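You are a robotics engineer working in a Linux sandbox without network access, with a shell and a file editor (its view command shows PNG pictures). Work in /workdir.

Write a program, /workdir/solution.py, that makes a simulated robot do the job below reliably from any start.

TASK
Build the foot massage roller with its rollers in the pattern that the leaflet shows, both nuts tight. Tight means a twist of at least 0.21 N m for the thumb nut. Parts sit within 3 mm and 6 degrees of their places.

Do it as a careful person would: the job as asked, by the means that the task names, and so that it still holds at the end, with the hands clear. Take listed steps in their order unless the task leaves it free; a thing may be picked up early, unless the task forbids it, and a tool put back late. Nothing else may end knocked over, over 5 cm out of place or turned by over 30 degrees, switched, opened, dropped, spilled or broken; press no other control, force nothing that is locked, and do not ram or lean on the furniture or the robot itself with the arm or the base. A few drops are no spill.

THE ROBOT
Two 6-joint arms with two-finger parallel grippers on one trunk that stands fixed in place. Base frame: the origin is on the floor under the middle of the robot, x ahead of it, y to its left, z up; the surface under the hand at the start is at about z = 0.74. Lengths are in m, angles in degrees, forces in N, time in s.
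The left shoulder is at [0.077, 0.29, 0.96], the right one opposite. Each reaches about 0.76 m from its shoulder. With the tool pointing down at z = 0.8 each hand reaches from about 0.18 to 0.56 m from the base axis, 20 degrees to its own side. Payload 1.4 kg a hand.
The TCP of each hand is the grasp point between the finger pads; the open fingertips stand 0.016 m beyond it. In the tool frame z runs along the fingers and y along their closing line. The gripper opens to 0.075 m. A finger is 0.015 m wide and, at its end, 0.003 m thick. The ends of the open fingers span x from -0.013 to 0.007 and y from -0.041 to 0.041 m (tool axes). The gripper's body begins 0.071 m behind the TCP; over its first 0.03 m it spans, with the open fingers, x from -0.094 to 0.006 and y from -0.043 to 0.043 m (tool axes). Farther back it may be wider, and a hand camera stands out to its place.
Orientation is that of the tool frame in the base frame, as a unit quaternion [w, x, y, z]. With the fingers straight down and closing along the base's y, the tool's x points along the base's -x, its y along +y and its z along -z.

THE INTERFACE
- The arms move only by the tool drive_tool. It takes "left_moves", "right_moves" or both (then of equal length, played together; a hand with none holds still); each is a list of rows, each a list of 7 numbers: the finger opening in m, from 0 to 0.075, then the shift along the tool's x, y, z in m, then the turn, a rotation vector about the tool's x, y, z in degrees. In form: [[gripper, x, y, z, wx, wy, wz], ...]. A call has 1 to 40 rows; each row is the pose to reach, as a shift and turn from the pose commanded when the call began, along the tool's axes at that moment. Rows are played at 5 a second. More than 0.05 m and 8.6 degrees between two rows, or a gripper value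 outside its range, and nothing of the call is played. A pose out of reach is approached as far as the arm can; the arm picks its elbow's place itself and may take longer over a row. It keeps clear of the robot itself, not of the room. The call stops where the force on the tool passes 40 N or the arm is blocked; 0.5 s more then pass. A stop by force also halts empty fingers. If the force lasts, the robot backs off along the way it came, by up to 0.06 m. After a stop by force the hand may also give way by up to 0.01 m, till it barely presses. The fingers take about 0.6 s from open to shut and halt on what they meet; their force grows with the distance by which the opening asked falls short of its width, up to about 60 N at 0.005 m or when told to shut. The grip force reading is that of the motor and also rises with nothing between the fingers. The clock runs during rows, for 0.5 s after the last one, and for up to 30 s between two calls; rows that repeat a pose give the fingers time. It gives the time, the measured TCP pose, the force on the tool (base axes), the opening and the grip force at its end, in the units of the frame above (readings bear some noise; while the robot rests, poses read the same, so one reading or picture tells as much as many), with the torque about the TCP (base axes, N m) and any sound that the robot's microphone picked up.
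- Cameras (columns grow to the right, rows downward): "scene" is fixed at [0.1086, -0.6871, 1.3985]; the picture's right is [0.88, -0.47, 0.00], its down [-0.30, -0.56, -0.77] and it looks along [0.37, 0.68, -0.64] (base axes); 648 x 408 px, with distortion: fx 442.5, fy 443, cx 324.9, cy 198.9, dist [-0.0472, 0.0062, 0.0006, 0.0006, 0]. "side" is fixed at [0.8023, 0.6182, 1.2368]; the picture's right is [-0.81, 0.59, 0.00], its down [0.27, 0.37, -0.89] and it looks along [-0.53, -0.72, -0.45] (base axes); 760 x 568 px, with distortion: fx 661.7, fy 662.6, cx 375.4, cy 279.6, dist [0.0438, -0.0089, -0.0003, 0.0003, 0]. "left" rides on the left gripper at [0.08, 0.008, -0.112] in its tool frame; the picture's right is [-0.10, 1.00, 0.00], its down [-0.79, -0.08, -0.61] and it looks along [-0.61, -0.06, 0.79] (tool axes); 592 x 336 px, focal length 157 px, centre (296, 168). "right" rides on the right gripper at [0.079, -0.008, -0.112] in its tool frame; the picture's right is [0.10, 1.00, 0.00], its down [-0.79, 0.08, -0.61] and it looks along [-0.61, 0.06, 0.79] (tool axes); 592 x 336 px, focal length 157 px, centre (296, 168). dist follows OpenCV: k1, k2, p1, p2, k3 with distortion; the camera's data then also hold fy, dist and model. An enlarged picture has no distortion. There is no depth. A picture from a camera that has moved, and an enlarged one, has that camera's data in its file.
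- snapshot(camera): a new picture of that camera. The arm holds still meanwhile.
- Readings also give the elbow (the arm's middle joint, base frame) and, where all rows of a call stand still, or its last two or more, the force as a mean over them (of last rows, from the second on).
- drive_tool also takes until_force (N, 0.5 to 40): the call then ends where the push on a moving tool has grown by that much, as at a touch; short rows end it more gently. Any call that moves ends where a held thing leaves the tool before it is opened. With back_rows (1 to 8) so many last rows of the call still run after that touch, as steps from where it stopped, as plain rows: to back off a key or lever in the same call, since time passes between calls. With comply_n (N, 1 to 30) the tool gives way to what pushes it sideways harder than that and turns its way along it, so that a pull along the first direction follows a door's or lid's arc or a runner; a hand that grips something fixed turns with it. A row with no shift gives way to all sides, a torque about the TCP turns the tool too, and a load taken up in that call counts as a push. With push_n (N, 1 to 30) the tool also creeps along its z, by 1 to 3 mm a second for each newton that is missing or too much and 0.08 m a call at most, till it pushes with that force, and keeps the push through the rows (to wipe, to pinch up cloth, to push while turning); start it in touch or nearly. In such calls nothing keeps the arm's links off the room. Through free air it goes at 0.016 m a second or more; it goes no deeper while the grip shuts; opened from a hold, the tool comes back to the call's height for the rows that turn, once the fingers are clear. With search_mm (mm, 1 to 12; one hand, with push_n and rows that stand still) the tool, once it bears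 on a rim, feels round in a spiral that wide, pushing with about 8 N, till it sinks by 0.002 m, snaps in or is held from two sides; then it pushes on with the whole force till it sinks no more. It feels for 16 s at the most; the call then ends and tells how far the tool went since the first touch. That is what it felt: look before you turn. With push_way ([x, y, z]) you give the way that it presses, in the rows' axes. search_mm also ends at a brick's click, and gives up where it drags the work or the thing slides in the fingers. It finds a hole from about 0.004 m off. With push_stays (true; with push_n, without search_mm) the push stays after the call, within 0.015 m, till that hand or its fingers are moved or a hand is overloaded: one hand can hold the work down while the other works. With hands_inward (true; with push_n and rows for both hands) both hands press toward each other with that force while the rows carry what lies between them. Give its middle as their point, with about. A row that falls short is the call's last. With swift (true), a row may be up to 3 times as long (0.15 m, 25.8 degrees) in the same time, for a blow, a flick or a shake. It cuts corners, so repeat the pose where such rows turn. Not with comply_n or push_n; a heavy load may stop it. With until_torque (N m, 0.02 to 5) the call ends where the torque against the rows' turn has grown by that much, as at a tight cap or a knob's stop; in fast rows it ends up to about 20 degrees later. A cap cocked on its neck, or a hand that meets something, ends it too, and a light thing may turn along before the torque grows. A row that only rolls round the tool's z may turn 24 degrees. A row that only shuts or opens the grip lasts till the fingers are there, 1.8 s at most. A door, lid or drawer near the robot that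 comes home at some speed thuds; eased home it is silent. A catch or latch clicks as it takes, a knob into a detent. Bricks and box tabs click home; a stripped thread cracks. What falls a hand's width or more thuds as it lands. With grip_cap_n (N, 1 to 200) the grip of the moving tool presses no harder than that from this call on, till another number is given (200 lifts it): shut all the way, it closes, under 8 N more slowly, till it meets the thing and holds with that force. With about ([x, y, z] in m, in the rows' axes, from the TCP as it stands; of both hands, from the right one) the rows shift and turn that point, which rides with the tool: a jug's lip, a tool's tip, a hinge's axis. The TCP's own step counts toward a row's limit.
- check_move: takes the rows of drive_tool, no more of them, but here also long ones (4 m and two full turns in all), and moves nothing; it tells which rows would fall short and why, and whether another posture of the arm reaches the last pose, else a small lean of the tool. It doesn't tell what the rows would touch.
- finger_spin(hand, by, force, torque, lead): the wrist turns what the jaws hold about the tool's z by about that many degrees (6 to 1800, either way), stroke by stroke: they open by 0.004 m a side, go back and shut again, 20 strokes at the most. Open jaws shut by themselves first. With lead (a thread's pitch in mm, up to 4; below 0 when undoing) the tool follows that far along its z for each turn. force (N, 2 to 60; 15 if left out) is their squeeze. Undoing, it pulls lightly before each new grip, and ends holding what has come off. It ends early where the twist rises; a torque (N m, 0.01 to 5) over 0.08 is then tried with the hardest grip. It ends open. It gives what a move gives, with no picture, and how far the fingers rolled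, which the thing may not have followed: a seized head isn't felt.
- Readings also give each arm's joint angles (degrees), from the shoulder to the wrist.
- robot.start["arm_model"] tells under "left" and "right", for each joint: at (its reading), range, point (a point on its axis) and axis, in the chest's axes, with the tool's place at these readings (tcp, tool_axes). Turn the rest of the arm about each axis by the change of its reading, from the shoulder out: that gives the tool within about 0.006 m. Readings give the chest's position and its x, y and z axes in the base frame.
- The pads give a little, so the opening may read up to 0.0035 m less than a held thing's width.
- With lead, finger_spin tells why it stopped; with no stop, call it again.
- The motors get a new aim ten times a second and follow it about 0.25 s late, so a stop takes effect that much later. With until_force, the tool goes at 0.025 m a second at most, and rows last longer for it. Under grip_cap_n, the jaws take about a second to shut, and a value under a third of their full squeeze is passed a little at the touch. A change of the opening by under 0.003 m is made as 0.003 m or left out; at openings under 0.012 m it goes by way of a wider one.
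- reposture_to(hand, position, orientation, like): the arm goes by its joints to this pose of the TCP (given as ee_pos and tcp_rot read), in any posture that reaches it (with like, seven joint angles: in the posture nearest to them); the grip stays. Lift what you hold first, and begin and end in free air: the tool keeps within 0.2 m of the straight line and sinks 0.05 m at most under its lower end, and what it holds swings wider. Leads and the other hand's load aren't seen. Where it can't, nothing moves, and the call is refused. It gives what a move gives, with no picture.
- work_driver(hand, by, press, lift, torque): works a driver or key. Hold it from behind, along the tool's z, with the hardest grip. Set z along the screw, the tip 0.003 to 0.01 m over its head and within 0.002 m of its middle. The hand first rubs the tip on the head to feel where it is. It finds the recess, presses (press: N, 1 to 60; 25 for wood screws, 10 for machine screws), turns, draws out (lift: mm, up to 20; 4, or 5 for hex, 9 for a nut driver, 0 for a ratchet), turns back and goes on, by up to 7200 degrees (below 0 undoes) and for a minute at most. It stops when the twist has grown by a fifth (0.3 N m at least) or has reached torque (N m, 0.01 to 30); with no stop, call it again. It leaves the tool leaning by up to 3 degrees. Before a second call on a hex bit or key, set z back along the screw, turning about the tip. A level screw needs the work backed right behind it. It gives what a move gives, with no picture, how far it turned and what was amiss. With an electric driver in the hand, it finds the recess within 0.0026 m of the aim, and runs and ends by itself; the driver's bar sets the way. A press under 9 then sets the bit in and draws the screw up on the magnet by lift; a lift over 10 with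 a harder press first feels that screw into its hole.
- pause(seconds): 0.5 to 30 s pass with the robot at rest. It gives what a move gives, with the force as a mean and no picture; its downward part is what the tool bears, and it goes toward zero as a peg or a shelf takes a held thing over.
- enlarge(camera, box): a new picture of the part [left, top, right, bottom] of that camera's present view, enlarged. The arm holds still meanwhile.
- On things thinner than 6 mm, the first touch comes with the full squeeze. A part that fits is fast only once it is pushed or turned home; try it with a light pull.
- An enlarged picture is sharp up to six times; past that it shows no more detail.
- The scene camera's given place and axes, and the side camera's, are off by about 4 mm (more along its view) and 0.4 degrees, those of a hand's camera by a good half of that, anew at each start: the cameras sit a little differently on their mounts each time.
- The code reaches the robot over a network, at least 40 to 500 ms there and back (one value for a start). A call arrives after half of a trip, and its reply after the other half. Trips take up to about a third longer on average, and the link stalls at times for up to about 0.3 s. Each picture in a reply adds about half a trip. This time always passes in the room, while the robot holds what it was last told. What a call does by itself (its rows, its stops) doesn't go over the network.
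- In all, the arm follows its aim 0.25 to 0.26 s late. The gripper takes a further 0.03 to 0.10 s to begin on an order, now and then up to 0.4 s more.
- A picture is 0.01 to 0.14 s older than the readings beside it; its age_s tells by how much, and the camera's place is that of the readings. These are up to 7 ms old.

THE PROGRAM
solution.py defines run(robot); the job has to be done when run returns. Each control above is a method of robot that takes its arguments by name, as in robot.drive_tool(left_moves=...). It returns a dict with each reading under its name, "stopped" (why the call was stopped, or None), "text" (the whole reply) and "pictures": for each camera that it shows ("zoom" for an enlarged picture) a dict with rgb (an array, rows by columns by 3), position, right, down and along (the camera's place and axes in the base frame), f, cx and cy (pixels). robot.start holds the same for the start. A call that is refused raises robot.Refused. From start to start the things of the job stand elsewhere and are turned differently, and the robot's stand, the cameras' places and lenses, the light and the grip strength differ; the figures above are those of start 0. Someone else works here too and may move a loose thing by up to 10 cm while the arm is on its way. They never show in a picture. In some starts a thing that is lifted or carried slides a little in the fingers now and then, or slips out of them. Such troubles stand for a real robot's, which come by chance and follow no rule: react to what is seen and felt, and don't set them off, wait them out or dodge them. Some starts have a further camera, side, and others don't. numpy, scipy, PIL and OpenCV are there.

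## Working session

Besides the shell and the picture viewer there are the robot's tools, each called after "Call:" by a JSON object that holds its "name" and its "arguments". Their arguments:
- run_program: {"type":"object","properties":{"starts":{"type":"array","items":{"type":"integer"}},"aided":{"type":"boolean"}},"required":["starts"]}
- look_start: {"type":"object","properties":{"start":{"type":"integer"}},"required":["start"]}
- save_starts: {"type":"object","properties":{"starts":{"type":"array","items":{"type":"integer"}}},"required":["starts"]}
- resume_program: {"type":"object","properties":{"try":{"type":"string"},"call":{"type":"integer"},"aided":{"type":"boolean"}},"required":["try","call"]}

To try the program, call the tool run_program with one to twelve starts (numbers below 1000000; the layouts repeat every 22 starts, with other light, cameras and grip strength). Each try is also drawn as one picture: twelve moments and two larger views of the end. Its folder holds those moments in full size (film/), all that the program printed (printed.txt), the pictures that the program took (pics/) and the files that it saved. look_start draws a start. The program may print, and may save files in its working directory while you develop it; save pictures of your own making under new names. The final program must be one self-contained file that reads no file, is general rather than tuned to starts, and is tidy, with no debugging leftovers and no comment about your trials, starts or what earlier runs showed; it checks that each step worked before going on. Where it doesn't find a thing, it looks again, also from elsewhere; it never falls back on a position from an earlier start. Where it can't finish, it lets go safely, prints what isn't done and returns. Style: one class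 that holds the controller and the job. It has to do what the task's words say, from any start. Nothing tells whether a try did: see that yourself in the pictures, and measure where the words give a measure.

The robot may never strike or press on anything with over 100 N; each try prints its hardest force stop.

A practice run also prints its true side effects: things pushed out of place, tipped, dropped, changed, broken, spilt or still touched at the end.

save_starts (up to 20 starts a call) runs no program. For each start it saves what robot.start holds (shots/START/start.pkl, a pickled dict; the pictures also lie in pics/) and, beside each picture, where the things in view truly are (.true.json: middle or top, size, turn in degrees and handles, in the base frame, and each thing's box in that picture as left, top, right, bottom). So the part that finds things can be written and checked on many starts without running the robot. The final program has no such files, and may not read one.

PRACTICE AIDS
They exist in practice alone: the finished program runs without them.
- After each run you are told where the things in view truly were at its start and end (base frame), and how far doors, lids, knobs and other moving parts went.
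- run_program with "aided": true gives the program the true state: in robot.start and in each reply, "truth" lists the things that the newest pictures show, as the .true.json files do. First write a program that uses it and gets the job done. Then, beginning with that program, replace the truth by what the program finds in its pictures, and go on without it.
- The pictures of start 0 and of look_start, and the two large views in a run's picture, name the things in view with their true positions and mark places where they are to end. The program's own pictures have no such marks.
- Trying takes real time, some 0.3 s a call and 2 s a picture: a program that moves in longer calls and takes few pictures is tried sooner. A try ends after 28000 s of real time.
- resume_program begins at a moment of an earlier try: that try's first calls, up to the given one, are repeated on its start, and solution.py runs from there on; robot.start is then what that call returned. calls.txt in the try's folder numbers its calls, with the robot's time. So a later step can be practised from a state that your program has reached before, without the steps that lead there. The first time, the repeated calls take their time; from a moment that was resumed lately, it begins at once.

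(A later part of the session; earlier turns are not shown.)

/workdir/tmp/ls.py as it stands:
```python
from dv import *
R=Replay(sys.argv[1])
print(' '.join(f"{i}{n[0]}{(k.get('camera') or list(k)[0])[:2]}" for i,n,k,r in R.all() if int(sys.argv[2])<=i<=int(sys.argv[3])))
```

```bash
cd /workdir; f(){ awk -v a=$2 -v z=$3 '$1>=a && $1<=z' runs/$1/notes.txt | grep -v -E "MARK|nochoice|settle" | cut -c1-140 | sed 's/  */ /g'; }; f 032_start46 705 900; echo; f 032_start50 1020 1330 | head -50; grep SETB runs/032_start50/notes.txt; ./py tmp/ls.py 032_start46 725 752
```

```text
705 t794 seen ['le', 'ri', 'sc', 'si'] [-0.36 0.11 -0.62 0.01 0.06 0. ] 417 0.86
706 t797 lower 17.50 True off [-0.54 -0.17 14.98] lag [-0.66 -0.31 -2.5 -0.19 0.2 0.03] [5.2, 4.6, 0.0] 43.60
707 t799 lower 0.00 True off [0.09 1.35 3.09] lag [ 0.63 1.47 3.04 0.32 -0.18 0.01] [4.4, 3.1, 2.2] 43.60
711 t801 reg right 0.57 0.56 0.56 0.71
713 t801 part rail True 0.78 0.91 434 [ 0.3 0.18 0.41 0. 0.15 -0.14]
713 t801 choose 17 nut up [-0.06 -0.28 -0.01] right (50, 0.008, 0) 3.78 5.48 0.00 -261
721 t815 pick 0.87 28.40 [ 0.88 0.17 -0.04 -0. 0. 0. ]
726 t819 seen ['le', 'ri', 'sc', 'si'] [-0.2 -0.63 -1.28 -0.66 0.52 -0.01] 94 0.80
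731 t822 seen ['le', 'ri', 'sc', 'si'] [-0.14 0.29 -1.27 0.21 0.2 0. ] 97 0.75
733 t826 lower 2.50 False pushed off [-0.85 -0.02 8.04] lag [-0.14 -0.45 5.51 0.29 -0.12 -0.08] [4.5, 4.0, 0.0] 28.40
738 t833 seen ['le', 'ri', 'sc', 'si'] [-1.56 1.03 2.03 -1.08 1.89 0. ] 92 0.73
744 t836 part nut True 0.66 0.77 108 [-0.2 -0.14 8. -0.39 1.41 0. ]
744 t836 stroke left 22 20
747 t844 reg left 0.30 0.25 0.26 0.00
748 t844 reg right 0.32 0.28 0.32 0.00
749 t844 reg scene 0.44 0.44 0.45 0.05
750 t844 reg side 0.30 0.18 0.19 0.00
750 t844 part nut False 0.17 0.26 117 [ 0.31 -0.5 2.97 0.21 -0.12 -0. ]
750 t844 SETBACK the nut is not seen in its place
753 t851 reg left 0.38 0.40 0.40 0.00
755 t854 reg left 0.34 0.42 0.43 0.00
757 t858 reg left 0.47 0.32 0.37 0.61
759 t860 reg left 0.36 0.39 0.39 0.00
763 t865 reg left 0.46 0.48 0.48 1.16
765 t867 reg left 0.45 0.40 0.37 0.98
767 t869 reg left 0.45 0.41 0.41 0.57
771 t877 reg right 0.42 0.43 0.43 0.00
773 t880 reg right 0.42 0.46 0.44 0.00
775 t884 reg right 0.53 0.47 0.47 1.22
777 t886 reg right 0.39 0.33 0.32 0.00
781 t890 reg right 0.56 0.57 0.57 1.52
783 t893 reg right 0.54 0.51 0.51 1.03
790 t898 reg scene 0.54 0.41 0.41 0.87
794 t898 reg side 0.39 0.37 0.37 0.00
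794 t898 part nut False 0.10 0.17 288 [ 0.02 -0.59 1.98 -0.11 0.19 0. ]
794 t898 stock False 1 2
794 t898 choose S nut up [ 0.11 -0.29 -0.01] right (10, 0.008, 0) 4.53 3.51 0.00 69
808 t924 pick 0.65 28.80 [ 0.28 0.26 -0.01 -0. 0. -0. ]
814 t933 choose 17 nut up [-0.14 -0.26 -0.01] right (50, 0.008, 0) 4.42 5.48 0.00 -261
817 t936 reg right 0.60 0.60 0.61 0.10
824 t946 pick 0.75 28.40 [ 0.53 0.36 -0.02 0. 0. -0. ]
826 t950 reg left 0.39 0.28 0.41 0.00
828 t950 reg scene 0.40 0.15 0.15 0.00
829 t950 reg side 0.28 0.16 0.15 0.00
829 t950 seen ['le?', 'ri'] [ 0.29 -0.73 -0.75 -1.51 -0.61 -0.02] 73 0.70
838 t961 reg left 0.40 0.30 0.30 0.00
840 t961 reg scene 0.37 0.16 0.15 0.00
841 t961 reg side 0.29 0.12 0.14 0.00
841 t961 seen ['le?', 'ri'] [-0.4 0.57 -0.46 0.12 0.04 0.01] 70 0.80
847 t969 lower 2.50 True off [-0.41 -0.58 -0.54] lag [-0.77 0.11 -3.01 -0.24 0.3 0.07] [6.8, 4.7, 0.7] 28.40
849 t974 reg left 0.39 0.16 0.16 0.00
850 t974 reg right 0.42 0.32 0.32 0.00
851 t974 reg scene 0.43 0.30 0.28 0.04
852 t974 reg side 0.29 0.15 0.16 0.00
852 t974 seen ['le?', 'ri?', 'sc'] [ 2.2 0.48 0.79 0.47 -1.22 0.05] 7 1.00
854 t978 reg left 0.39 0.20 0.20 0.00
855 t978 reg right 0.49 0.49 0.52 1.03
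856 t978 reg scene 0.45 0.12 0.12 0.03
857 t978 reg side 0.29 0.16 0.16 0.00
857 t978 seen ['le?', 'ri', 'sc'] [-2.64 -0.03 -1.55 -1.85 1.59 0.04] 83 0.78
863 t987 lower 2.50 True off [0.75 0.49 4.36] lag [ 0.66 0.26 1.82 0.35 -0.2 -0.06] [0.4, 0.5, 1.0] 28.40
865 t990 reg left 0.32 0.24 0.24 0.00
866 t990 reg right 0.43 0.44 0.44 0.50
867 t990 reg scene 0.44 0.08 0.12 0.04
868 t990 reg side 0.25 0.17 0.19 0.00
868 t990 seen ['le?', 'ri', 'sc'] [ 0.65 -1.29 -0.76 1.86 2.11 -0.17] 60 0.68
870 t997 reg left 0.38 0.14 0.13 0.00
871 t997 reg right 0.37 0.44 0.44 0.00
872 t997 reg scene 0.43 0.08 0.12 0.00
873 t997 reg side 0.29 0.18 0.18 0.00
873 t997 seen ['le?', 'ri?'] [-3.14 2.75 0.42 1.2 1.63 0.07] 62 0.56
882 t1021 reg left 0.34 0.39 0.38 0.00
883 t1021 reg right 0.41 0.38 0.38 0.00
884 t1021 reg scene 0.43 0.45 0.45 0.00
885 t1021 reg side 0.28 0.14 0.13 0.00
885 t1021 seen ['le?', 'ri?'] [ 1.41 -1.97 -0.13 0.35 0.79 -0.02] 55 0.67
894 t1042 reg left 0.36 0.14 0.16 0.00
895 t1042 reg right 0.46 0.49 0.48 1.35
896 t1042 reg scene 0.45 0.45 0.45 0.04
897 t1042 reg side 0.29 0.17 0.18 0.00
897 t1042 seen ['le?', 'ri', 'sc'] [-1.1 0.97 -1.05 -1.08 -1.55 -0.03] 91 0.66

1020 t1347 part nut True 0.67 0.75 118 [ 0.31 0.18 6.66 0.06 0.19 -0. ]
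1030 t1366 part nut True 0.67 0.75 129 [-0.03 -0.08 6.01 -0.46 0.11 -0. ]
1040 t1389 SETBACK the nut is not between the fingers
1045 t1400 reg left 0.54 0.54 0.58 1.37
1047 t1403 reg left 0.41 0.44 0.46 0.00
1049 t1407 reg left 0.56 0.55 0.56 1.27
1051 t1410 reg left 0.47 0.58 0.57 0.76
1055 t1415 reg left 0.49 0.60 0.60 0.45
1057 t1417 reg left 0.51 0.61 0.61 2.33
1059 t1420 reg left 0.45 0.50 0.50 1.75
1062 t1427 reg right 0.49 0.55 0.56 2.89
1064 t1430 reg right 0.52 0.63 0.62 1.47
1068 t1437 reg right 0.50 0.65 0.65 5.02
1074 t1444 reg right 0.58 0.73 0.74 11.85
1081 t1450 reg scene 0.37 0.43 0.43 0.00
1085 t1450 reg side 0.56 0.55 0.54 0.23
1085 t1450 part nut False 0.15 0.26 325 [ 0.2 0.34 10.28 -1.04 -0.44 -0. ]
1085 t1450 stock False 1 2
1085 t1450 choose 17 nut up [-0.1 -0.24 -0.01] left (40, 0.008, 0) 4.00 3.85 0.00 30
1095 t1477 pick 0.83 28.70 [-0.26 -1.01 -0.02 -0. -0. 0. ]
1097 t1482 reg left 0.40 0.60 0.60 0.00
1098 t1482 reg right 0.41 0.53 0.49 0.00
1099 t1482 reg scene 0.33 0.32 0.34 0.00
1100 t1482 reg side 0.44 0.45 0.45 0.09
1100 t1482 seen ['le?', 'ri?', 'si'] [ 2.42 -0.31 1.78 0.77 -2.35 0.02] 91 0.64
1109 t1494 reg left 0.40 0.38 0.40 0.00
1110 t1494 reg right 0.41 0.29 0.26 0.00
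1111 t1494 reg scene 0.32 0.35 0.35 0.00
1112 t1494 reg side 0.44 0.46 0.45 0.09
1112 t1494 seen ['le?', 'ri?', 'si'] [-0.59 -0.09 4.63 -1.61 2.85 -0.04] 82 0.54
1121 t1506 reg left 0.31 0.41 0.39 0.00
1122 t1506 reg right 0.42 0.33 0.43 0.00
1123 t1506 reg scene 0.28 0.36 0.38 0.00
1124 t1506 reg side 0.44 0.48 0.47 0.12
1124 t1506 seen ['le?', 'ri?', 'si'] [ 1.38 0.31 1.72 1.42 -2.15 0.04] 78 0.46
1133 t1520 reg left 0.12 0.62 0.60 0.00
1134 t1520 reg right 0.45 0.29 0.26 1.13
1135 t1520 reg scene 0.33 0.34 0.34 0.00
1136 t1520 reg side 0.42 0.46 0.46 0.00
1136 t1520 seen ['le?', 'ri'] [ 3.26 -0.87 -8.21 -0.14 0.61 0. ] 67 0.55
1146 t1536 lower 2.50 False pushed off [10.74 -0.78 15.03] lag [ 2.9 0.36 12.05 0.55 -1.93 0.26] [-4.9, -1.4, 16.0] 28.40
1148 t1541 reg left 0.31 0.54 0.54 0.00
1149 t1541 reg right 0.38 0.52 0.51 0.00
1150 t1541 reg scene 0.32 0.30 0.31 0.00
1151 t1541 reg side 0.45 0.48 0.47 0.09
1151 t1541 seen ['le?', 'ri?', 'si'] [ 1.48 -2.93 -0.51 -0.54 0.23 -0.01] 104 0.47
1153 t1545 reg left 0.45 0.22 0.22 1.29
1154 t1545 reg right 0.43 0.47 0.49 0.00
1155 t1545 reg scene 0.31 0.31 0.31 0.00
1156 t1545 reg side 0.42 0.46 0.45 0.00
740 t983 SETBACK the rail does not go into its place
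823 t1099 SETBACK something is in the left hand's way
1040 t1389 SETBACK the nut is not between the fingers
1533 t1898 SETBACK the nut does not go into its place
1807 t2339 SETBACK the nut is not between the fingers
725esc 726esi 727dri 728ele 729eri 730esc 731esi 732dri 733dri 734dri 735ele 736eri 737esc 738esi 739dri 740dri 741ele 742eri 743esc 744esi 745dri 746dle 747ele 748eri 749esc 750esi 751dle 752dle
```

```bash
cd /workdir && ls && wc -l src/*.py && ls runs 2>/dev/null | tail -20
```

```text
__pycache__
build.sh
core.py
dev.py
dv.py
e1.py
e2.py
e3.py
harness.py
lib.py
mk.sh
mont.py
pics
py
rs.sh
runs
shots
solution.py
spy.py
src
st.py
start0
tmp
x1.py
x2.py
x3.py
x4.py
x5.py
x6.py
x7.py
x8.py
x9.py
  482 src/a_geometry.py
  275 src/b_vision.py
  192 src/c_finding.py
  307 src/d_control.py
   43 src/e_job.py
   73 src/f_survey.py
  380 src/g_hands.py
 1752 total
029_start35
029_start37
029_start38
029_start40
029_start41
029_start42
030_start26
031_start26
032_start46
032_start50
032_start53
032_start54
032_start56
032_start57
032_start59
032_start60
032_start61
032_start63
032_start64
032_start65
```

```bash
cd /workdir && cat src/a_geometry.py src/d_control.py
```

```text
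"""Builds the foot massage roller: axles, three layers of rollers, top rail and thumb nuts.

Every thing is a body of known shape whose outline is fitted to the pictures. The same fits
calibrate the cameras and the arms, whose readings are off by millimetres and degrees.
Lengths are in metres; angles are in radians unless they are called yaw, tilt or degrees.
"""
import itertools
import math
from contextlib import suppress
from functools import lru_cache
from types import SimpleNamespace as Record

import cv2
import numpy as np
from scipy.spatial import ConvexHull, cKDTree
from scipy.spatial.transform import Rotation

X, Y, Z = np.eye(3)

# ---------------------------------------------------------------------------- the kit

TABLE_Z = 0.740
BOARD_Z = 0.752
AXLE_FOOT = 0.755
BASE_TOP = 0.770
SHOULDER_Z = 0.8675
AXLE_TOP = 0.879
RAIL_TOP = 0.8835
STUD_TOP = 0.894
ROLLER_LENGTH = 0.032
AXLE_SEATS = (0.051, 0.017, -0.017, -0.051)
STUD_SEATS = (0.086, -0.086)
RACK_SEATS = (0.072, 0.024, -0.024, -0.072)
ROLLERS = ("ribbed", "fluted", "knobbly")
HOVER = 0.05

# How the inside of an edge differs from its outside, as a direction in log colour.
ANY, DARK, COOL = range(3)
TONES = np.array([[0, 0, 0], [-0.58, -0.58, -0.58], [-1.2, 0, 1.2]], np.float32)


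def piece(half, corner=0.0, at=(0, 0, 0), rings=(), sides=(), rim=None, holes=(), bore=0.0,
          lines=()):
    """An upright prism with rounded corners, and the edges by which it is recognised.

    rings: (height, radius, first degree, last degree, samples, tone), 0 degrees facing the eye.
    sides: (lowest, highest, radius, samples). rim: the tone of a flat piece's outline.
    lines: (start, end, outward direction, samples) of straight edges that are dark inside.
    """
    marks = [(h, r, a, 0, tone) for h, r, a0, a1, n, tone in rings for a in np.linspace(a0, a1, n)]
    marks += [(h, r, a, 1, ANY) for h0, h1, r, n in sides for h in np.linspace(h0, h1, n)
              for a in (-90, 90)]
    return Record(half=np.array(half), corner=corner, at=np.array(at, float),
                  marks=np.array(marks), rim=rim, holes=holes, bore=bore, lines=lines)


def turned(radius, half_length, **more):
    return piece((radius, radius, half_length), radius, **more)


SHAPES = {
    "ribbed": [turned(0.014, 0.016, sides=[(-0.0128, 0.0128, 0.0139, 5)], rings=[
        (0.016, 0.012, 135, 225, 6, ANY), (0.016, 0.012, -50, 50, 6, ANY),
        (0.015, 0.0044, 60, 300, 9, DARK), (-0.0136, 0.014, -60, 60, 7, ANY),
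        *[(rib, 0.014, -45, 45, 4, ANY) for rib in (-0.0068, -0.0004, 0.006)]])],
    "fluted": [turned(0.014, 0.016, sides=[(-0.007, 0.007, 0.0138, 5)], rings=[
        (0.016, 0.0132, 105, 255, 7, ANY), (0.016, 0.0132, -60, 60, 6, ANY),
        (0.015, 0.0044, 60, 300, 9, DARK), (-0.016, 0.0132, -60, 60, 7, ANY)])],
    "knobbly": [turned(0.014, 0.016, sides=[(-0.012, 0.012, 0.0133, 4)], rings=[
        (0.016, 0.0126, 110, 250, 7, ANY), (0.016, 0.0126, -60, 60, 6, ANY),
        (0.015, 0.0044, 60, 300, 9, DARK), (-0.016, 0.0126, -50, 50, 7, ANY)])],
    "nut": [turned(0.015, 0.007, sides=[(-0.004, 0.004, 0.015, 3)], rings=[
        (0.007, 0.015, 105, 255, 9, ANY), (0.007, 0.015, -60, 60, 6, ANY),
        (0.006, 0.0043, 60, 300, 9, DARK), (-0.007, 0.015, -70, 70, 9, ANY)])],
    "axle": [turned(0.004, 0.062, sides=[(-0.057, 0.057, 0.004, 20)], rings=[
        (0.062, 0.0022, 140, 220, 4, ANY), (-0.0595, 0.004, 40, 65, 2, ANY),
        (-0.0595, 0.004, -65, -40, 2, ANY), (-0.062, 0.0022, -30, 30, 3, ANY)])],
    "rail": [piece((0.022, 0.102, 0.008), 0.016, rim=ANY, holes=AXLE_SEATS + STUD_SEATS,
                   bore=0.0045)],
    "frame": [piece((0.022, 0.102, 0.009), 0.016, (0, 0, -0.009), rim=ANY, holes=AXLE_SEATS,
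                    bore=0.0037)]
    + [turned(0.007, 0.04875, at=(0, y, 0.04875), sides=[(-0.044, 0.044, 0.007, 12)],
              rings=[(0.04875, 0.007, -130, 130, 9, ANY)]) for y in STUD_SEATS]
    + [turned(0.004, 0.01325, at=(0, y, 0.11075), sides=[(-0.01, 0.0, 0.004, 3)])
       for y in STUD_SEATS],
    "rack": [piece((0.014, 0.09, 0.015), 0.003, rim=DARK)],
    "board": [piece((0.135, 0.33, 0.006), 0.001, (-0.02, 0, -0.006), rim=COOL)]
    + [piece((0.006, 0.012, 0.006), at=(x, y, 0.006)) for x in (-0.0285, 0.0285)
       for y in (-0.068, 0.068)]
    + [piece((0.013, 0.006, 0.006), at=(0, y, 0.006)) for y in (-0.1085, 0.1085)],
    "fingertips": [piece((0, 0, 0), lines=[
        ((0.007, s * 0.0406, 0.014), (0.007, s * 0.0445, -0.008), s * Y, 10),
        ((-0.0067, s * 0.0375, 0.013), (-0.0158, s * 0.0375, 0.003), -s * Y, 8),
        ((0.007, s * 0.0381, 0.016), (0.007, s * 0.0392, 0.016), X, 3)]) for s in (-1, 1)],
    "table": [piece((1, 1, 0.02), at=(0, 0, -0.02))],
    "plate": [piece((0.122, 0.43, 0.034))],
    "mast": [turned(0.04, 0.5)],
    "cloth": [turned(0.026, 0.022)],
    "leaflet": [piece((0.1485, 0.21, 0.0005), 0.001, (0.1485, 0, 0), rim=ANY)],
}


def body(kind, p, R=np.eye(3)):
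    """A thing with its pose; cov is that pose's uncertainty, or None if fits may not move it."""
    return Record(identity=object(), kind=kind, half=SHAPES[kind][0].half, p=np.array(p, float),
                  R=np.array(R), cov=None, support=0.0, seen=0, tried=[])


def place(thing, entry, axle=None):
    """The seat in which a part has this thing's pose, and which it enters so far above that."""
    seat = body(thing.kind, thing.p, thing.R)
    seat.entry, seat.axle, seat.part = entry, axle, None
    seat.approach = entry + (0.008 if thing.kind == "rail" else 0.015) if entry else HOVER
    return seat


# ---------------------------------------------------------------------------- rotations

def rot_x(a):
    c, s = math.cos(a), math.sin(a)
    return np.array([[1, 0, 0], [0, c, -s], [0, s, c]])


def rot_y(a):
    c, s = math.cos(a), math.sin(a)
    return np.array([[c, 0, s], [0, 1, 0], [-s, 0, c]])


def rot_z(a):
    c, s = math.cos(a), math.sin(a)
    return np.array([[c, -s, 0], [s, c, 0], [0, 0, 1]])


def rotation(vector):
    return cv2.Rodrigues(np.array(vector, float))[0]


def rotvec(R):
    return Rotation.from_matrix(R).as_rotvec()


def norm(v):
    return np.linalg.norm(v, axis=-1)


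def unit(v):
    return v / (norm(v)[..., None] + 1e-12)


def swing(a, b):
    """The least rotation that takes direction a to direction b."""
    axis = np.cross(a, b)
    return rotation(unit(axis) * math.atan2(norm(axis), np.dot(a, b)))


def difference(pose, other):
    """Shift and rotation vector that lead from other to pose."""
    return np.r_[pose[0] - other[0], rotvec(pose[1] @ other[1].T)]


def compose(pose, local):
    return pose[0] + pose[1] @ local[0], pose[1] @ local[1]


def invert(pose):
    return -pose[0] @ pose[1], pose[1].T


def pose_of(thing):
    return thing.p, thing.R


def raised(pose, height):
    return pose[0] + height * Z, pose[1]


def orbited(pose, centre, degrees):
    """A pose after a turn about the upright axis through the centre."""
    turn = rot_z(math.radians(degrees))
    return centre + turn @ (pose[0] - centre), turn @ pose[1]


def spread(shift, degrees, axes=np.eye(3), lever=np.zeros(3)):
    """Covariance of a pose from its standard deviations along and about the given axes.

    lever leads to the pose from the point about which it may turn.
    """
    effect = np.block([[axes, np.cross(axes.T, lever).T], [0 * axes, axes]])
    sigma = np.r_[np.ones(3) * shift, np.ones(3) * np.radians(degrees)]
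    return effect @ np.diag(sigma ** 2 + 1e-12) @ effect.T


# ---------------------------------------------------------------------------- the arms

SIDE = {"left": 1.0, "right": -1.0}
TOOL_DOWN = np.diag([-1.0, 1.0, -1.0])
JOINT_LOW = np.radians([-148, -88, -66, -178, -88, -118])
JOINT_HIGH = np.radians([148, 118, 85, -2, 88, 118])
LINKS = np.array([[0.02, 0, 0], [0, 0, 0.264], [0.245, 0, 0.06], [0, 0, -0.074], [0, 0, 0],
                  [-0.044, 0, -0.1663]])
JOINT_TURNS = (rot_z, rot_y, rot_y, rot_y, rot_x, rot_z)
JOINT_AXES = (2, 1, 1, 1, 0, 2)
LINK_WEIGHTS = np.array([0, 12, 9, 4.5, 3.5, 6])
MAX_GAP = 0.075


def attitude(yaw, tilt):
    """Tool axes with the fingers leaning ahead by tilt, toward yaw, closing level."""
    return rot_z(math.radians(yaw)) @ rot_y(-math.radians(tilt)) @ TOOL_DOWN


def heading(direction):
    return math.degrees(math.atan2(direction[1], direction[0]))


def arm_root(hand):
    return np.array([0.06, 0.3 * SIDE[hand], 0.96])


def chain(hand, joints):
    """Places of the six joints and the TCP, the joints' axes, and the tool's axes."""
    R, points, axes = np.eye(3), [arm_root(hand)], []
    for angle, turn, axis, link in zip(joints, JOINT_TURNS, JOINT_AXES, LINKS):
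        R = R @ turn(angle)
        axes.append(R[:, axis])
        points.append(points[-1] + R @ link)
    return np.array(points), np.array(axes), R @ TOOL_DOWN


def forward(hand, joints):
    points, _, R = chain(hand, joints)
    return points[-1], R


def inverse(hand, p, R):
    """Joint angles for a tool pose; a pose too far away gives an elbow beyond its range."""
    G = R @ TOOL_DOWN
    wrist = p - G @ LINKS[5] - arm_root(hand)
    base = math.atan2(wrist[1], wrist[0])
    M = rot_z(-base) @ G
    pitch = math.atan2(M[0, 2], M[2, 2])
    out = math.hypot(wrist[0], wrist[1]) - LINKS[0, 0] - LINKS[3, 2] * math.sin(pitch)
    up = wrist[2] - LINKS[3, 2] * math.cos(pitch)
    upper, fore = norm(LINKS[1:3])
    far = min(max(math.hypot(out, up), 0.05), upper + fore - 1e-6)
    shoulder = math.atan2(out, up) - math.acos((upper ** 2 + far ** 2 - fore ** 2) / (2 * upper * far))
    elbow = (math.pi / 2 + math.atan2(LINKS[2, 2], LINKS[2, 0])
             - math.acos((upper ** 2 + fore ** 2 - far ** 2) / (2 * upper * fore)))
    return np.array([base, shoulder, elbow, pitch - shoulder - elbow,
                     -math.asin(min(max(M[1, 2], -1), 1)), math.atan2(M[1, 0], M[1, 1])])


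def joint_room(joints):
    """Degrees left to the nearest joint limit."""
    return math.degrees(min((joints - JOINT_LOW).min(), (JOINT_HIGH - joints).min()))


def within_range(joints):
    """The nearest joint angles in range, the shoulder making up for a more bent elbow."""
    margin = math.radians(3)
    clipped = np.clip(joints, JOINT_LOW + margin, JOINT_HIGH - margin)
    clipped[1] -= (clipped[2] - joints[2]) / 2
    return clipped


def joint_path(hand, stations, step=0.035, degrees=7):
    """Evenly spaced joint angles from the first station, through the others, to the last."""
    dense = np.concatenate([np.linspace(a, b, 12) for a, b in zip(stations, stations[1:])])
    rates = np.array([jacobian(hand, a) @ (b - a) for a, b in zip(dense, dense[1:])])
    rows = np.r_[0, np.maximum(norm(rates[:, :3]) / step + 1e-9,
                               np.degrees(norm(rates[:, 3:])) / degrees).cumsum()]
    marks = np.linspace(0, rows[-1], 2 + int(rows[-1]))[1:]
    return np.array([np.interp(marks, rows, column) for column in dense.T]).T


def jacobian(hand, joints):
    points, axes, _ = chain(hand, joints)
    return np.r_[np.cross(axes, points[-1] - points[:-1]).T, axes.T]


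def gravity_load(hand, joints):
    points, axes, _ = chain(hand, joints)
    weights = np.triu(np.tile(LINK_WEIGHTS, (6, 1)))
    lever = weights @ ((points[:-1] + points[1:]) / 2) - weights.sum(1)[:, None] * points[:-1]
    return lever[:, 0] * axes[:, 1] - lever[:, 1] * axes[:, 0]


# An arm's errors: joint offsets, joint play, offsets that change with posture, sag per load,
# root shift, camera shift and camera turn.
OFFSET, PLAY, WARP, SAG = (slice(k, k + 6) for k in range(0, 24, 6))
ROOT, MOUNT, AIM = (slice(k, k + 3) for k in range(24, 33, 3))
ERROR_SIGMA = np.r_[np.radians([0.8, 0.8, 0.8, 2.5, 2.5, 3.0]),
                    np.radians([0.12, 0.05, 0.06, 0.08, 0.10, 0.08]),
                    np.radians([0.2] * 6),
                    np.radians([0.001, 0.06, 0.06, 0.5, 0.4, 0.3]),
                    [0.01] * 3, [0.003] * 3, np.radians([0.25] * 3)]


def joint_errors(hand, joints, errors):
    return errors[OFFSET] + errors[PLAY] + errors[WARP] + errors[SAG] * gravity_load(hand, joints)


def true_pose(hand, joints, errors):
    """Where the tool is when the joints read so."""
    p, R = forward(hand, joints + joint_errors(hand, joints, errors))
    return p + errors[ROOT], R


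def camera_pose(hand, joints, errors, mount):
    p, R = true_pose(hand, joints, errors)
    return p + R @ (mount[0] + errors[MOUNT]), R @ rotation(errors[AIM]) @ mount[1]


def joints_for(hand, pose, errors):
    """What the joints read when the tool is at this pose."""
    joints = inverse(hand, pose[0] - errors[ROOT], pose[1])
    return joints - joint_errors(hand, joints - errors[OFFSET], errors)


# ---------------------------------------------------------------------------- solids

FACETS = 18
PRISM = np.array([[math.cos(a), math.sin(a), 0] for a in np.arange(16) * math.pi / 8] + [Z, -Z])

# Sections of a finger from its tip back: tool z, least tool x, thickness.
FINGER = ((0.016, -0.007, 0.003), (-0.015, -0.034, 0.007), (-0.032, -0.058, 0.013),
          (-0.056, -0.094, 0.022))
FINGER_FRONT = 0.007


def solids(bodies):
    """Each piece of the bodies as the planes (normal, offset) that bound it."""
    found = []
    for thing in bodies:
        normals = PRISM @ thing.R.T
        for part in SHAPES[thing.kind]:
            core = part.half - [part.corner, part.corner, 0]
            reach = np.abs(PRISM) @ core + part.corner * (PRISM[:, 2] == 0)
            found.append(np.c_[normals, -reach - normals @ (thing.p + thing.R @ part.at)])
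    return np.array(found).reshape(-1, FACETS, 4)


def hull_planes(corners):
    planes = np.unique(ConvexHull(corners).equations.round(6), axis=0)
    return planes[np.arange(FACETS) % len(planes)]


def box_corners(*spans):
    return np.array(list(itertools.product(*spans)))


def around(thing, margin):
    """The corners of a box that holds a part."""
    corners = box_corners(*[(-half, half) for half in thing.half + margin])
    return thing.p + (SHAPES[thing.kind][0].at + corners) @ thing.R.T


def skin(corners, step):
    """Points all over the faces of a block whose corners are ordered as box_corners does."""
    shares = box_corners(*[np.linspace(0, 1, 2 + int(norm(corners[7] - corners[7 - k]) / step))
                           for k in (4, 2, 1)])
    shares = shares[np.any(shares % 1 == 0, axis=1), None]
    return np.where(box_corners(*[(0, 1)] * 3), shares, 1 - shares).prod(2) @ corners


@lru_cache(maxsize=None)
def surface(kind):
    """Points all over a part, in its own axes."""
    part = SHAPES[kind][0]
    points = skin(box_corners(*[(-half, half) for half in part.half]), 0.007)
    core = np.clip(points, -part.half + [part.corner, part.corner, 0],
                   part.half - [part.corner, part.corner, 0])
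    return core + unit(points - core) * np.minimum(norm(points - core), part.corner)[:, None]


@lru_cache(maxsize=None)
def gripper_shape(gap_mm):
    """The hand in tool axes: bounding planes of its convex pieces and points on their faces."""
< truncated lines 379-523 >
...=hand, command=self.joints(hand), aim=self.joints(hand),
                                  gap=MAX_GAP, errors=0 * ERROR_SIGMA, cov=np.diag(ERROR_SIGMA ** 2),
                                  friction=0.8 * FRICTION, mount=None, looked_from=np.zeros(6),
                                  lead=np.zeros(6), held=None, grip=None, taken=None)
                     for hand in SIDE}
        self.table = body("table", TABLE_Z * Z)
        self.furniture = [self.table, body("plate", (0.04, 0, 0.821)), body("mast", (-0.05, 0, 1.3))]
        self.frame = self.board = self.rack = None
        self.fixture, self.loose, self.seats = [], [], []

    # ------------------------------------------------------------------------ readings

    def read_pose(self, hand):
        w, *xyz = self.reading[hand + "_tcp_rot"]
        return np.array(self.reading[hand + "_ee_pos"]), Rotation.from_quat([*xyz, w]).as_matrix()

    def joints(self, hand):
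        """The joint angles that agree best with both their own readings and the tool's."""
        side = SIDE[hand]
        joints = np.radians(np.delete(self.reading[hand + "_joint angles"], 2) - [0, 0, 90, 90, 90, 0])
        joints *= [-side, 1, 1, 1, side, side]
        slope = jacobian(hand, joints)
        doubt = slope @ slope.T + np.diag([0.01, 0.01, 0.01, 2, 2, 2])
        return joints + slope.T @ np.linalg.solve(doubt, difference(self.read_pose(hand), forward(hand, joints)))

    def tool(self, arm):
        """Where the tool is."""
        return true_pose(arm.hand, self.joints(arm.hand), arm.errors)

    def aimed(self, arm):
        """Where the tool is meant to be."""
        return true_pose(arm.hand, arm.aim, arm.errors)

    def opening(self, arm):
        return self.reading[arm.hand + "_finger_gap"]

    def other(self, arm):
        return next(other for other in self.arms.values() if other is not arm)

    def limb(self, arm, links=True, joints=None):
        """The solids of a hand and its arm, as they stand unless joint angles are given."""
        joints = self.joints(arm.hand) if joints is None else joints
        hand = moved_planes(gripper_shape(round(self.opening(arm) * 1000))[0],
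                            true_pose(arm.hand, joints, arm.errors))
        return np.r_[hand, arm_solids(arm.hand, joints, arm.errors)] if links else hand

    def everything(self, *but):
        parts = [*self.loose, *(seat.part for seat in self.seats), *(arm.held for arm in self.arms.values())]
        return [thing for thing in self.furniture + self.fixture + parts if thing and thing not in but]

    def obstacles(self, arm, *but, others_joints=None):
        """The solids that a hand has to avoid, with a wide berth for the other arm."""
        return np.r_[solids(self.everything(arm.held, *but)),
                     self.limb(self.other(arm), joints=others_joints) - [0, 0, 0, 0.04]]

    # ------------------------------------------------------------------------ moving

    def play(self, arm, path, **options):
        """Commands one set of joint angles after another; tells if an option stopped that.

        Where a call stops or falls short, the robot takes the pose reached as its command.
        """
        path = [joints for ends in zip([arm.command, *path], path)
                for joints in joint_path(arm.hand, ends, 0.045, 8.2)]
        for first in range(0, len(path), 40):
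            chunk = path[first:first + 40]
            back = invert(forward(arm.hand, arm.command))
            moves = [compose(back, forward(arm.hand, joints)) for joints in chunk]
            rows = [np.r_[arm.gap, p, np.degrees(rotvec(R))].tolist() for p, R in moves]
            try:
                self.reading = self.robot.drive_tool(**{arm.hand + "_moves": rows}, **options)
            except self.robot.Refused as refusal:
                raise Setback(f"a move of the {arm.hand} arm was refused: {refusal}") from None
            if arm.held:
                arm.held.p, arm.held.R = compose(self.tool(arm), arm.grip)
            arm.command, stopped = chunk[-1], self.reading["stopped"]
            if stopped or "out of reach" in self.reading["text"]:
                arm.command = arm.aim = self.joints(arm.hand)
                if stopped and not options:
                    raise Setback(f"a move was {stopped}")
                return bool(stopped)
        return False

    def follow(self, arm, poses, effort=0.0, **options):
        """Takes the tool through the poses, each joint's command leading by its friction."""
        path = np.array([joints_for(arm.hand, pose, arm.errors) for pose in (*poses, poses[-1])])
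        leads = [np.zeros(6)]
        for change in np.diff([self.joints(arm.hand), *path], axis=0):
            leads.append(np.clip(leads[-1] + change / 0.0015, -1, 1))
        arm.aim, arm.lead = path[-1], leads[-1]
        return self.play(arm, path + arm.friction * leads[1:] + effort, **options)

    def glide(self, arm, pose, speed=0.05, free=True):
        """Moves in a straight line. Through free air, that also teaches how far the joints trail."""
        p, R = self.tool(arm)
        way = difference(pose, (p, R))
        shares = np.linspace(0, 1, 2 + int(max(norm(way[:3]) / (0.2 * speed), norm(way[3:]) / 0.1)))
        self.follow(arm, [(p + s * way[:3], rotation(s * way[3:]) @ R) for s in shares[1:]])
        if free:
            short = (arm.aim - self.joints(arm.hand)) * (np.abs(arm.lead) == 1)
            limit = 0.02 if len(shares) == 2 else 0.005
            arm.command = arm.command - 0.3 * np.clip(short, -limit, limit)
            arm.friction = np.clip(arm.friction + 0.1 * short * arm.lead, 0.4 * FRICTION, 1.3 * FRICTION)

    def effort(self, arm, point, force):
        """How far the joints' commands have to lead to exert a force at a point."""
        wrench = np.r_[force, np.cross(point - self.tool(arm)[0], force)]
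        return jacobian(arm.hand, self.joints(arm.hand)).T @ wrench / STIFFNESS

    def relax(self, arm):
        """Makes the pose reached the command, by an upward pull that stops at the least force."""
        self.play(arm, [arm.command + self.effort(arm, self.tool(arm)[0], 5 * Z)] * 2, until_force=0.5)

    def route(self, arm, goal):
        """The lowest way to the goal that keeps the hand and its load clear of everything."""
        planes = self.obstacles(arm)
        points = gripper_shape(round(max(self.opening(arm), arm.gap) * 1000))[1]
        if arm.held:
            points = np.r_[points, arm.grip[0] + surface(arm.held.kind) @ arm.grip[1].T]
        ends = [forward(arm.hand, joints) for joints in (arm.command, goal)]
        shape, options = patches(points), []
        for height in np.arange(min(p[2] for p, _ in ends), 1.15, 0.025):
            vias = [within_range(inverse(arm.hand, np.r_[p[:2], max(p[2], height)], R))
                    for p, R in ends]
            stations = [arm.command, *vias, goal]
            poses = [true_pose(arm.hand, joints, arm.errors)
                     for joints in [arm.command, *joint_path(arm.hand, stations, 0.015, 5)]]
            room = np.array([clearance(shape, pose, planes) for pose in poses])
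            places = np.array([p[:2] for p, _ in poses])
            need = np.minimum(*[room[k] - 0.003 + 0.3 * norm(places - places[k]) for k in (0, -1)])
            options.append(((room - np.minimum(need, 0.025)).min(), stations))
            if options[-1][0] >= 0:
                break
        return joint_path(arm.hand, max(options, key=lambda option: option[0])[1])

    def travel(self, arm, goal):
        """Moves to far joint angles; falling short with nothing in the way, it sets out anew."""
        for _ in range(3):
            self.play(arm, [*self.route(arm, goal), goal, goal])
            if np.abs(self.joints(arm.hand) - goal).max() < math.radians(4):
                return
            if norm(self.reading[arm.hand + "_wrist_force"]) > 14:
                break
            arm.command = self.joints(arm.hand)
        raise Setback(f"the {arm.hand} arm fell short of its goal")

    def stance(self, arm, p, yaw, least_tilt=0):
        """Joint angles that put the hand at a place, tilted no more than their range demands."""
        for tilt in range(least_tilt, 90, 3):
            joints = joints_for(arm.hand, (np.array(p), attitude(yaw, tilt)), arm.errors)
            if joint_room(joints) > 5 and joints[2] > math.radians(-53):
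                return joints
        raise Setback(f"a place is out of the {arm.hand} hand's reach")

    def aside(self, arm):
        """The joint angles at which an idle arm is out of the way and watches the frame."""
        side = SIDE[arm.hand]
        return self.stance(arm, (0.35, np.clip(self.frame.p[1] + 0.3 * side, -0.37, 0.37), 1.0), -50 * side, 45)

    def rest(self, arm):
        if np.abs(self.joints(arm.hand) - self.aside(arm)).max() > 0.15:
            self.travel(arm, self.aside(arm))

    # ------------------------------------------------------------------------ looking

    def enlarged(self, camera, box):
        return self.robot.enlarge(camera=camera, box=box)["pictures"]["zoom"]

    def view(self, camera, *regions, ahead=True):
        """New pictures by one camera: close-ups of the regions, and what is ahead of a hand."""
        arm = self.arms.get(camera)
        view = self.hand_view(arm, self.joints(camera)) if arm else Record(**vars(self.stands[camera]))
        boxes = [box_around(self.lenses[camera], view, points) for points in regions]
        boxes = [box for box in [AHEAD_BOX if arm and ahead else None, *boxes] if box]
        taken = [self.enlarged(camera, box) for box in boxes]
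        if arm and taken:
            read = compose(stated_pose(taken[-1]), invert(arm.mount))
            view = self.hand_view(arm, inverse(camera, *read))
        view.camera, view.pictures = camera, [picture(data) for data in taken]
        view.cov = view.prior = view.cov + spread(0.00015, 0.015)
        view.blockers = self.blockers(camera)
        return view

    def blockers(self, camera):
        return np.concatenate([self.limb(arm, hand != camera) for hand, arm in self.arms.items()])

    def hand_view(self, arm, joints):
        """Where a hand's camera is expected; as a joint moves, its play and warp change."""
        keep, moved = np.ones_like(ERROR_SIGMA), np.abs(joints - arm.looked_from)
        keep[PLAY], keep[WARP] = np.exp(-moved / 0.01), np.exp(-moved / 0.5)
        arm.looked_from, arm.errors = joints, arm.errors * keep
        arm.cov = arm.cov * np.outer(keep, keep) + np.diag((1 - keep ** 2) * ERROR_SIGMA ** 2)
        pose = camera_pose(arm.hand, joints, arm.errors, arm.mount)
        slope = np.array([difference(camera_pose(arm.hand, joints, arm.errors + nudge, arm.mount), pose)
                          for nudge in 1e-5 * np.eye(len(keep))]).T / 1e-5
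        return Record(p=pose[0], R=pose[1], cov=slope @ arm.cov @ slope.T, slope=slope)

    def learn(self, view):
        """Corrects a camera's stand or arm by where a fit has put its view."""
        arm = self.arms.get(view.camera)
        if not arm:
            self.stands[view.camera] = Record(p=view.p, R=view.R, cov=view.cov)
            return
        gain = arm.cov @ view.slope.T @ np.linalg.inv(view.prior)
        expected = camera_pose(arm.hand, arm.looked_from, arm.errors, arm.mount)
        arm.errors = arm.errors + gain @ difference((view.p, view.R), expected)
        arm.cov = arm.cov - gain @ (view.prior - view.cov) @ gain.T

    def matched(self, view, R, cov):
        """A copy of the view that has been fitted to the fixture, from these axes and this far off."""
        copy = Record(**{**vars(view), "R": R, "cov": cov})
        reach = 2 * math.sqrt(np.trace(cov[:3, :3]) + 0.1 * np.trace(cov[3:, 3:]))
        fit([copy], self.fixture, self.everything(), narrowing(np.clip(reach, 0.0015, 0.006)))
        copy.support = (sum(thing.seen * thing.support for thing in self.fixture)
                        / (sum(thing.seen for thing in self.fixture) + 10))
        return copy

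    def register(self, view):
        """The view fitted to the fixture, which teaches where its camera is, unless they do not match."""
        best = self.matched(view, view.R, view.cov)
        if 0 < best.support < GOOD_MATCH:
            turn = best_view_turn(view, self.fixture, view.p, 0.048, 0.008)
            rough = self.matched(view, turn @ view.R, spread(0.006, 1))
            other = self.matched(rough, rough.R, view.cov)
            if other.support > max(best.support + 0.1, GOOD_MATCH):
                best = other
        if best.support > SEEN:
            view = best
            self.learn(view)
        view.trusted, view.cov = view is best, None
        return view

    def find_fixture(self):
        """Finds the frame, with the board and the rack that belong to it, in the fixed cameras."""
        for cameras in 2 * [list(self.stands), *([camera] for camera in self.stands)]:
            start = np.array([0.47, 0, 0])
            self.fixture = [body("frame", start + BASE_TOP * Z), body("board", start + BOARD_Z * Z),
                            body("rack", start + [0.08, -0.222, BOARD_Z + 0.015])]
            self.frame, self.board, self.rack = self.fixture
            region = box_corners((0.25, 0.65), (-0.3, 0.3), (BOARD_Z, STUD_TOP))
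            views = [self.view(camera, region) for camera in cameras]
            seek(views, self.fixture, [], grid(0.18, 0.26, 0, step=0.012),
                 [rot_z(a) for a in np.radians(range(-15, 16, 3))], 0.012)
            if seek(views, self.fixture, [], grid(0.015, 0.015, 0, step=0.003),
                    [rot_z(a) for a in np.radians(np.arange(-3, 3.1, 0.5))], 0.005) > 0.25:
                return
        raise Setback("the base frame is not in view")

    def calibrate(self, arm):
        """Finds how the camera sits on the hand, then roughly how far the arm's readings are off."""
        data = self.enlarged(arm.hand, FINGER_BOX)
        arm.mount = p, R = compose(invert(self.read_pose(arm.hand)), stated_pose(data))
        view = Record(p=p, R=R, cov=spread(0.003, 0.25), pictures=[picture(data)], blockers=solids([]))
        tips = body("fingertips", np.zeros(3))
        seek([view], [tips], [], grid(0.006, 0.006, 0.009, step=0.001) @ R.T, [np.eye(3)], 0.001)
        view.p, tips.p = p - tips.p, np.zeros(3)
        fit([view], [tips], [], narrowing(0.0015))
        on_hand = slice(MOUNT.start, AIM.stop)
        arm.errors[on_hand] = difference((view.p, view.R), arm.mount)
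        arm.cov[on_hand, on_hand] = view.cov + spread(0.0004, 0)

        view = self.view(arm.hand)
        wrist = chain(arm.hand, arm.looked_from)[0][4]
        for span, step in ((0.15, 0.025), (0.03, 0.008)):
            turn = best_view_turn(view, self.fixture, wrist, span, step)
            view.p, view.R = wrist + turn @ (view.p - wrist), turn @ view.R
        return self.register(view)
```

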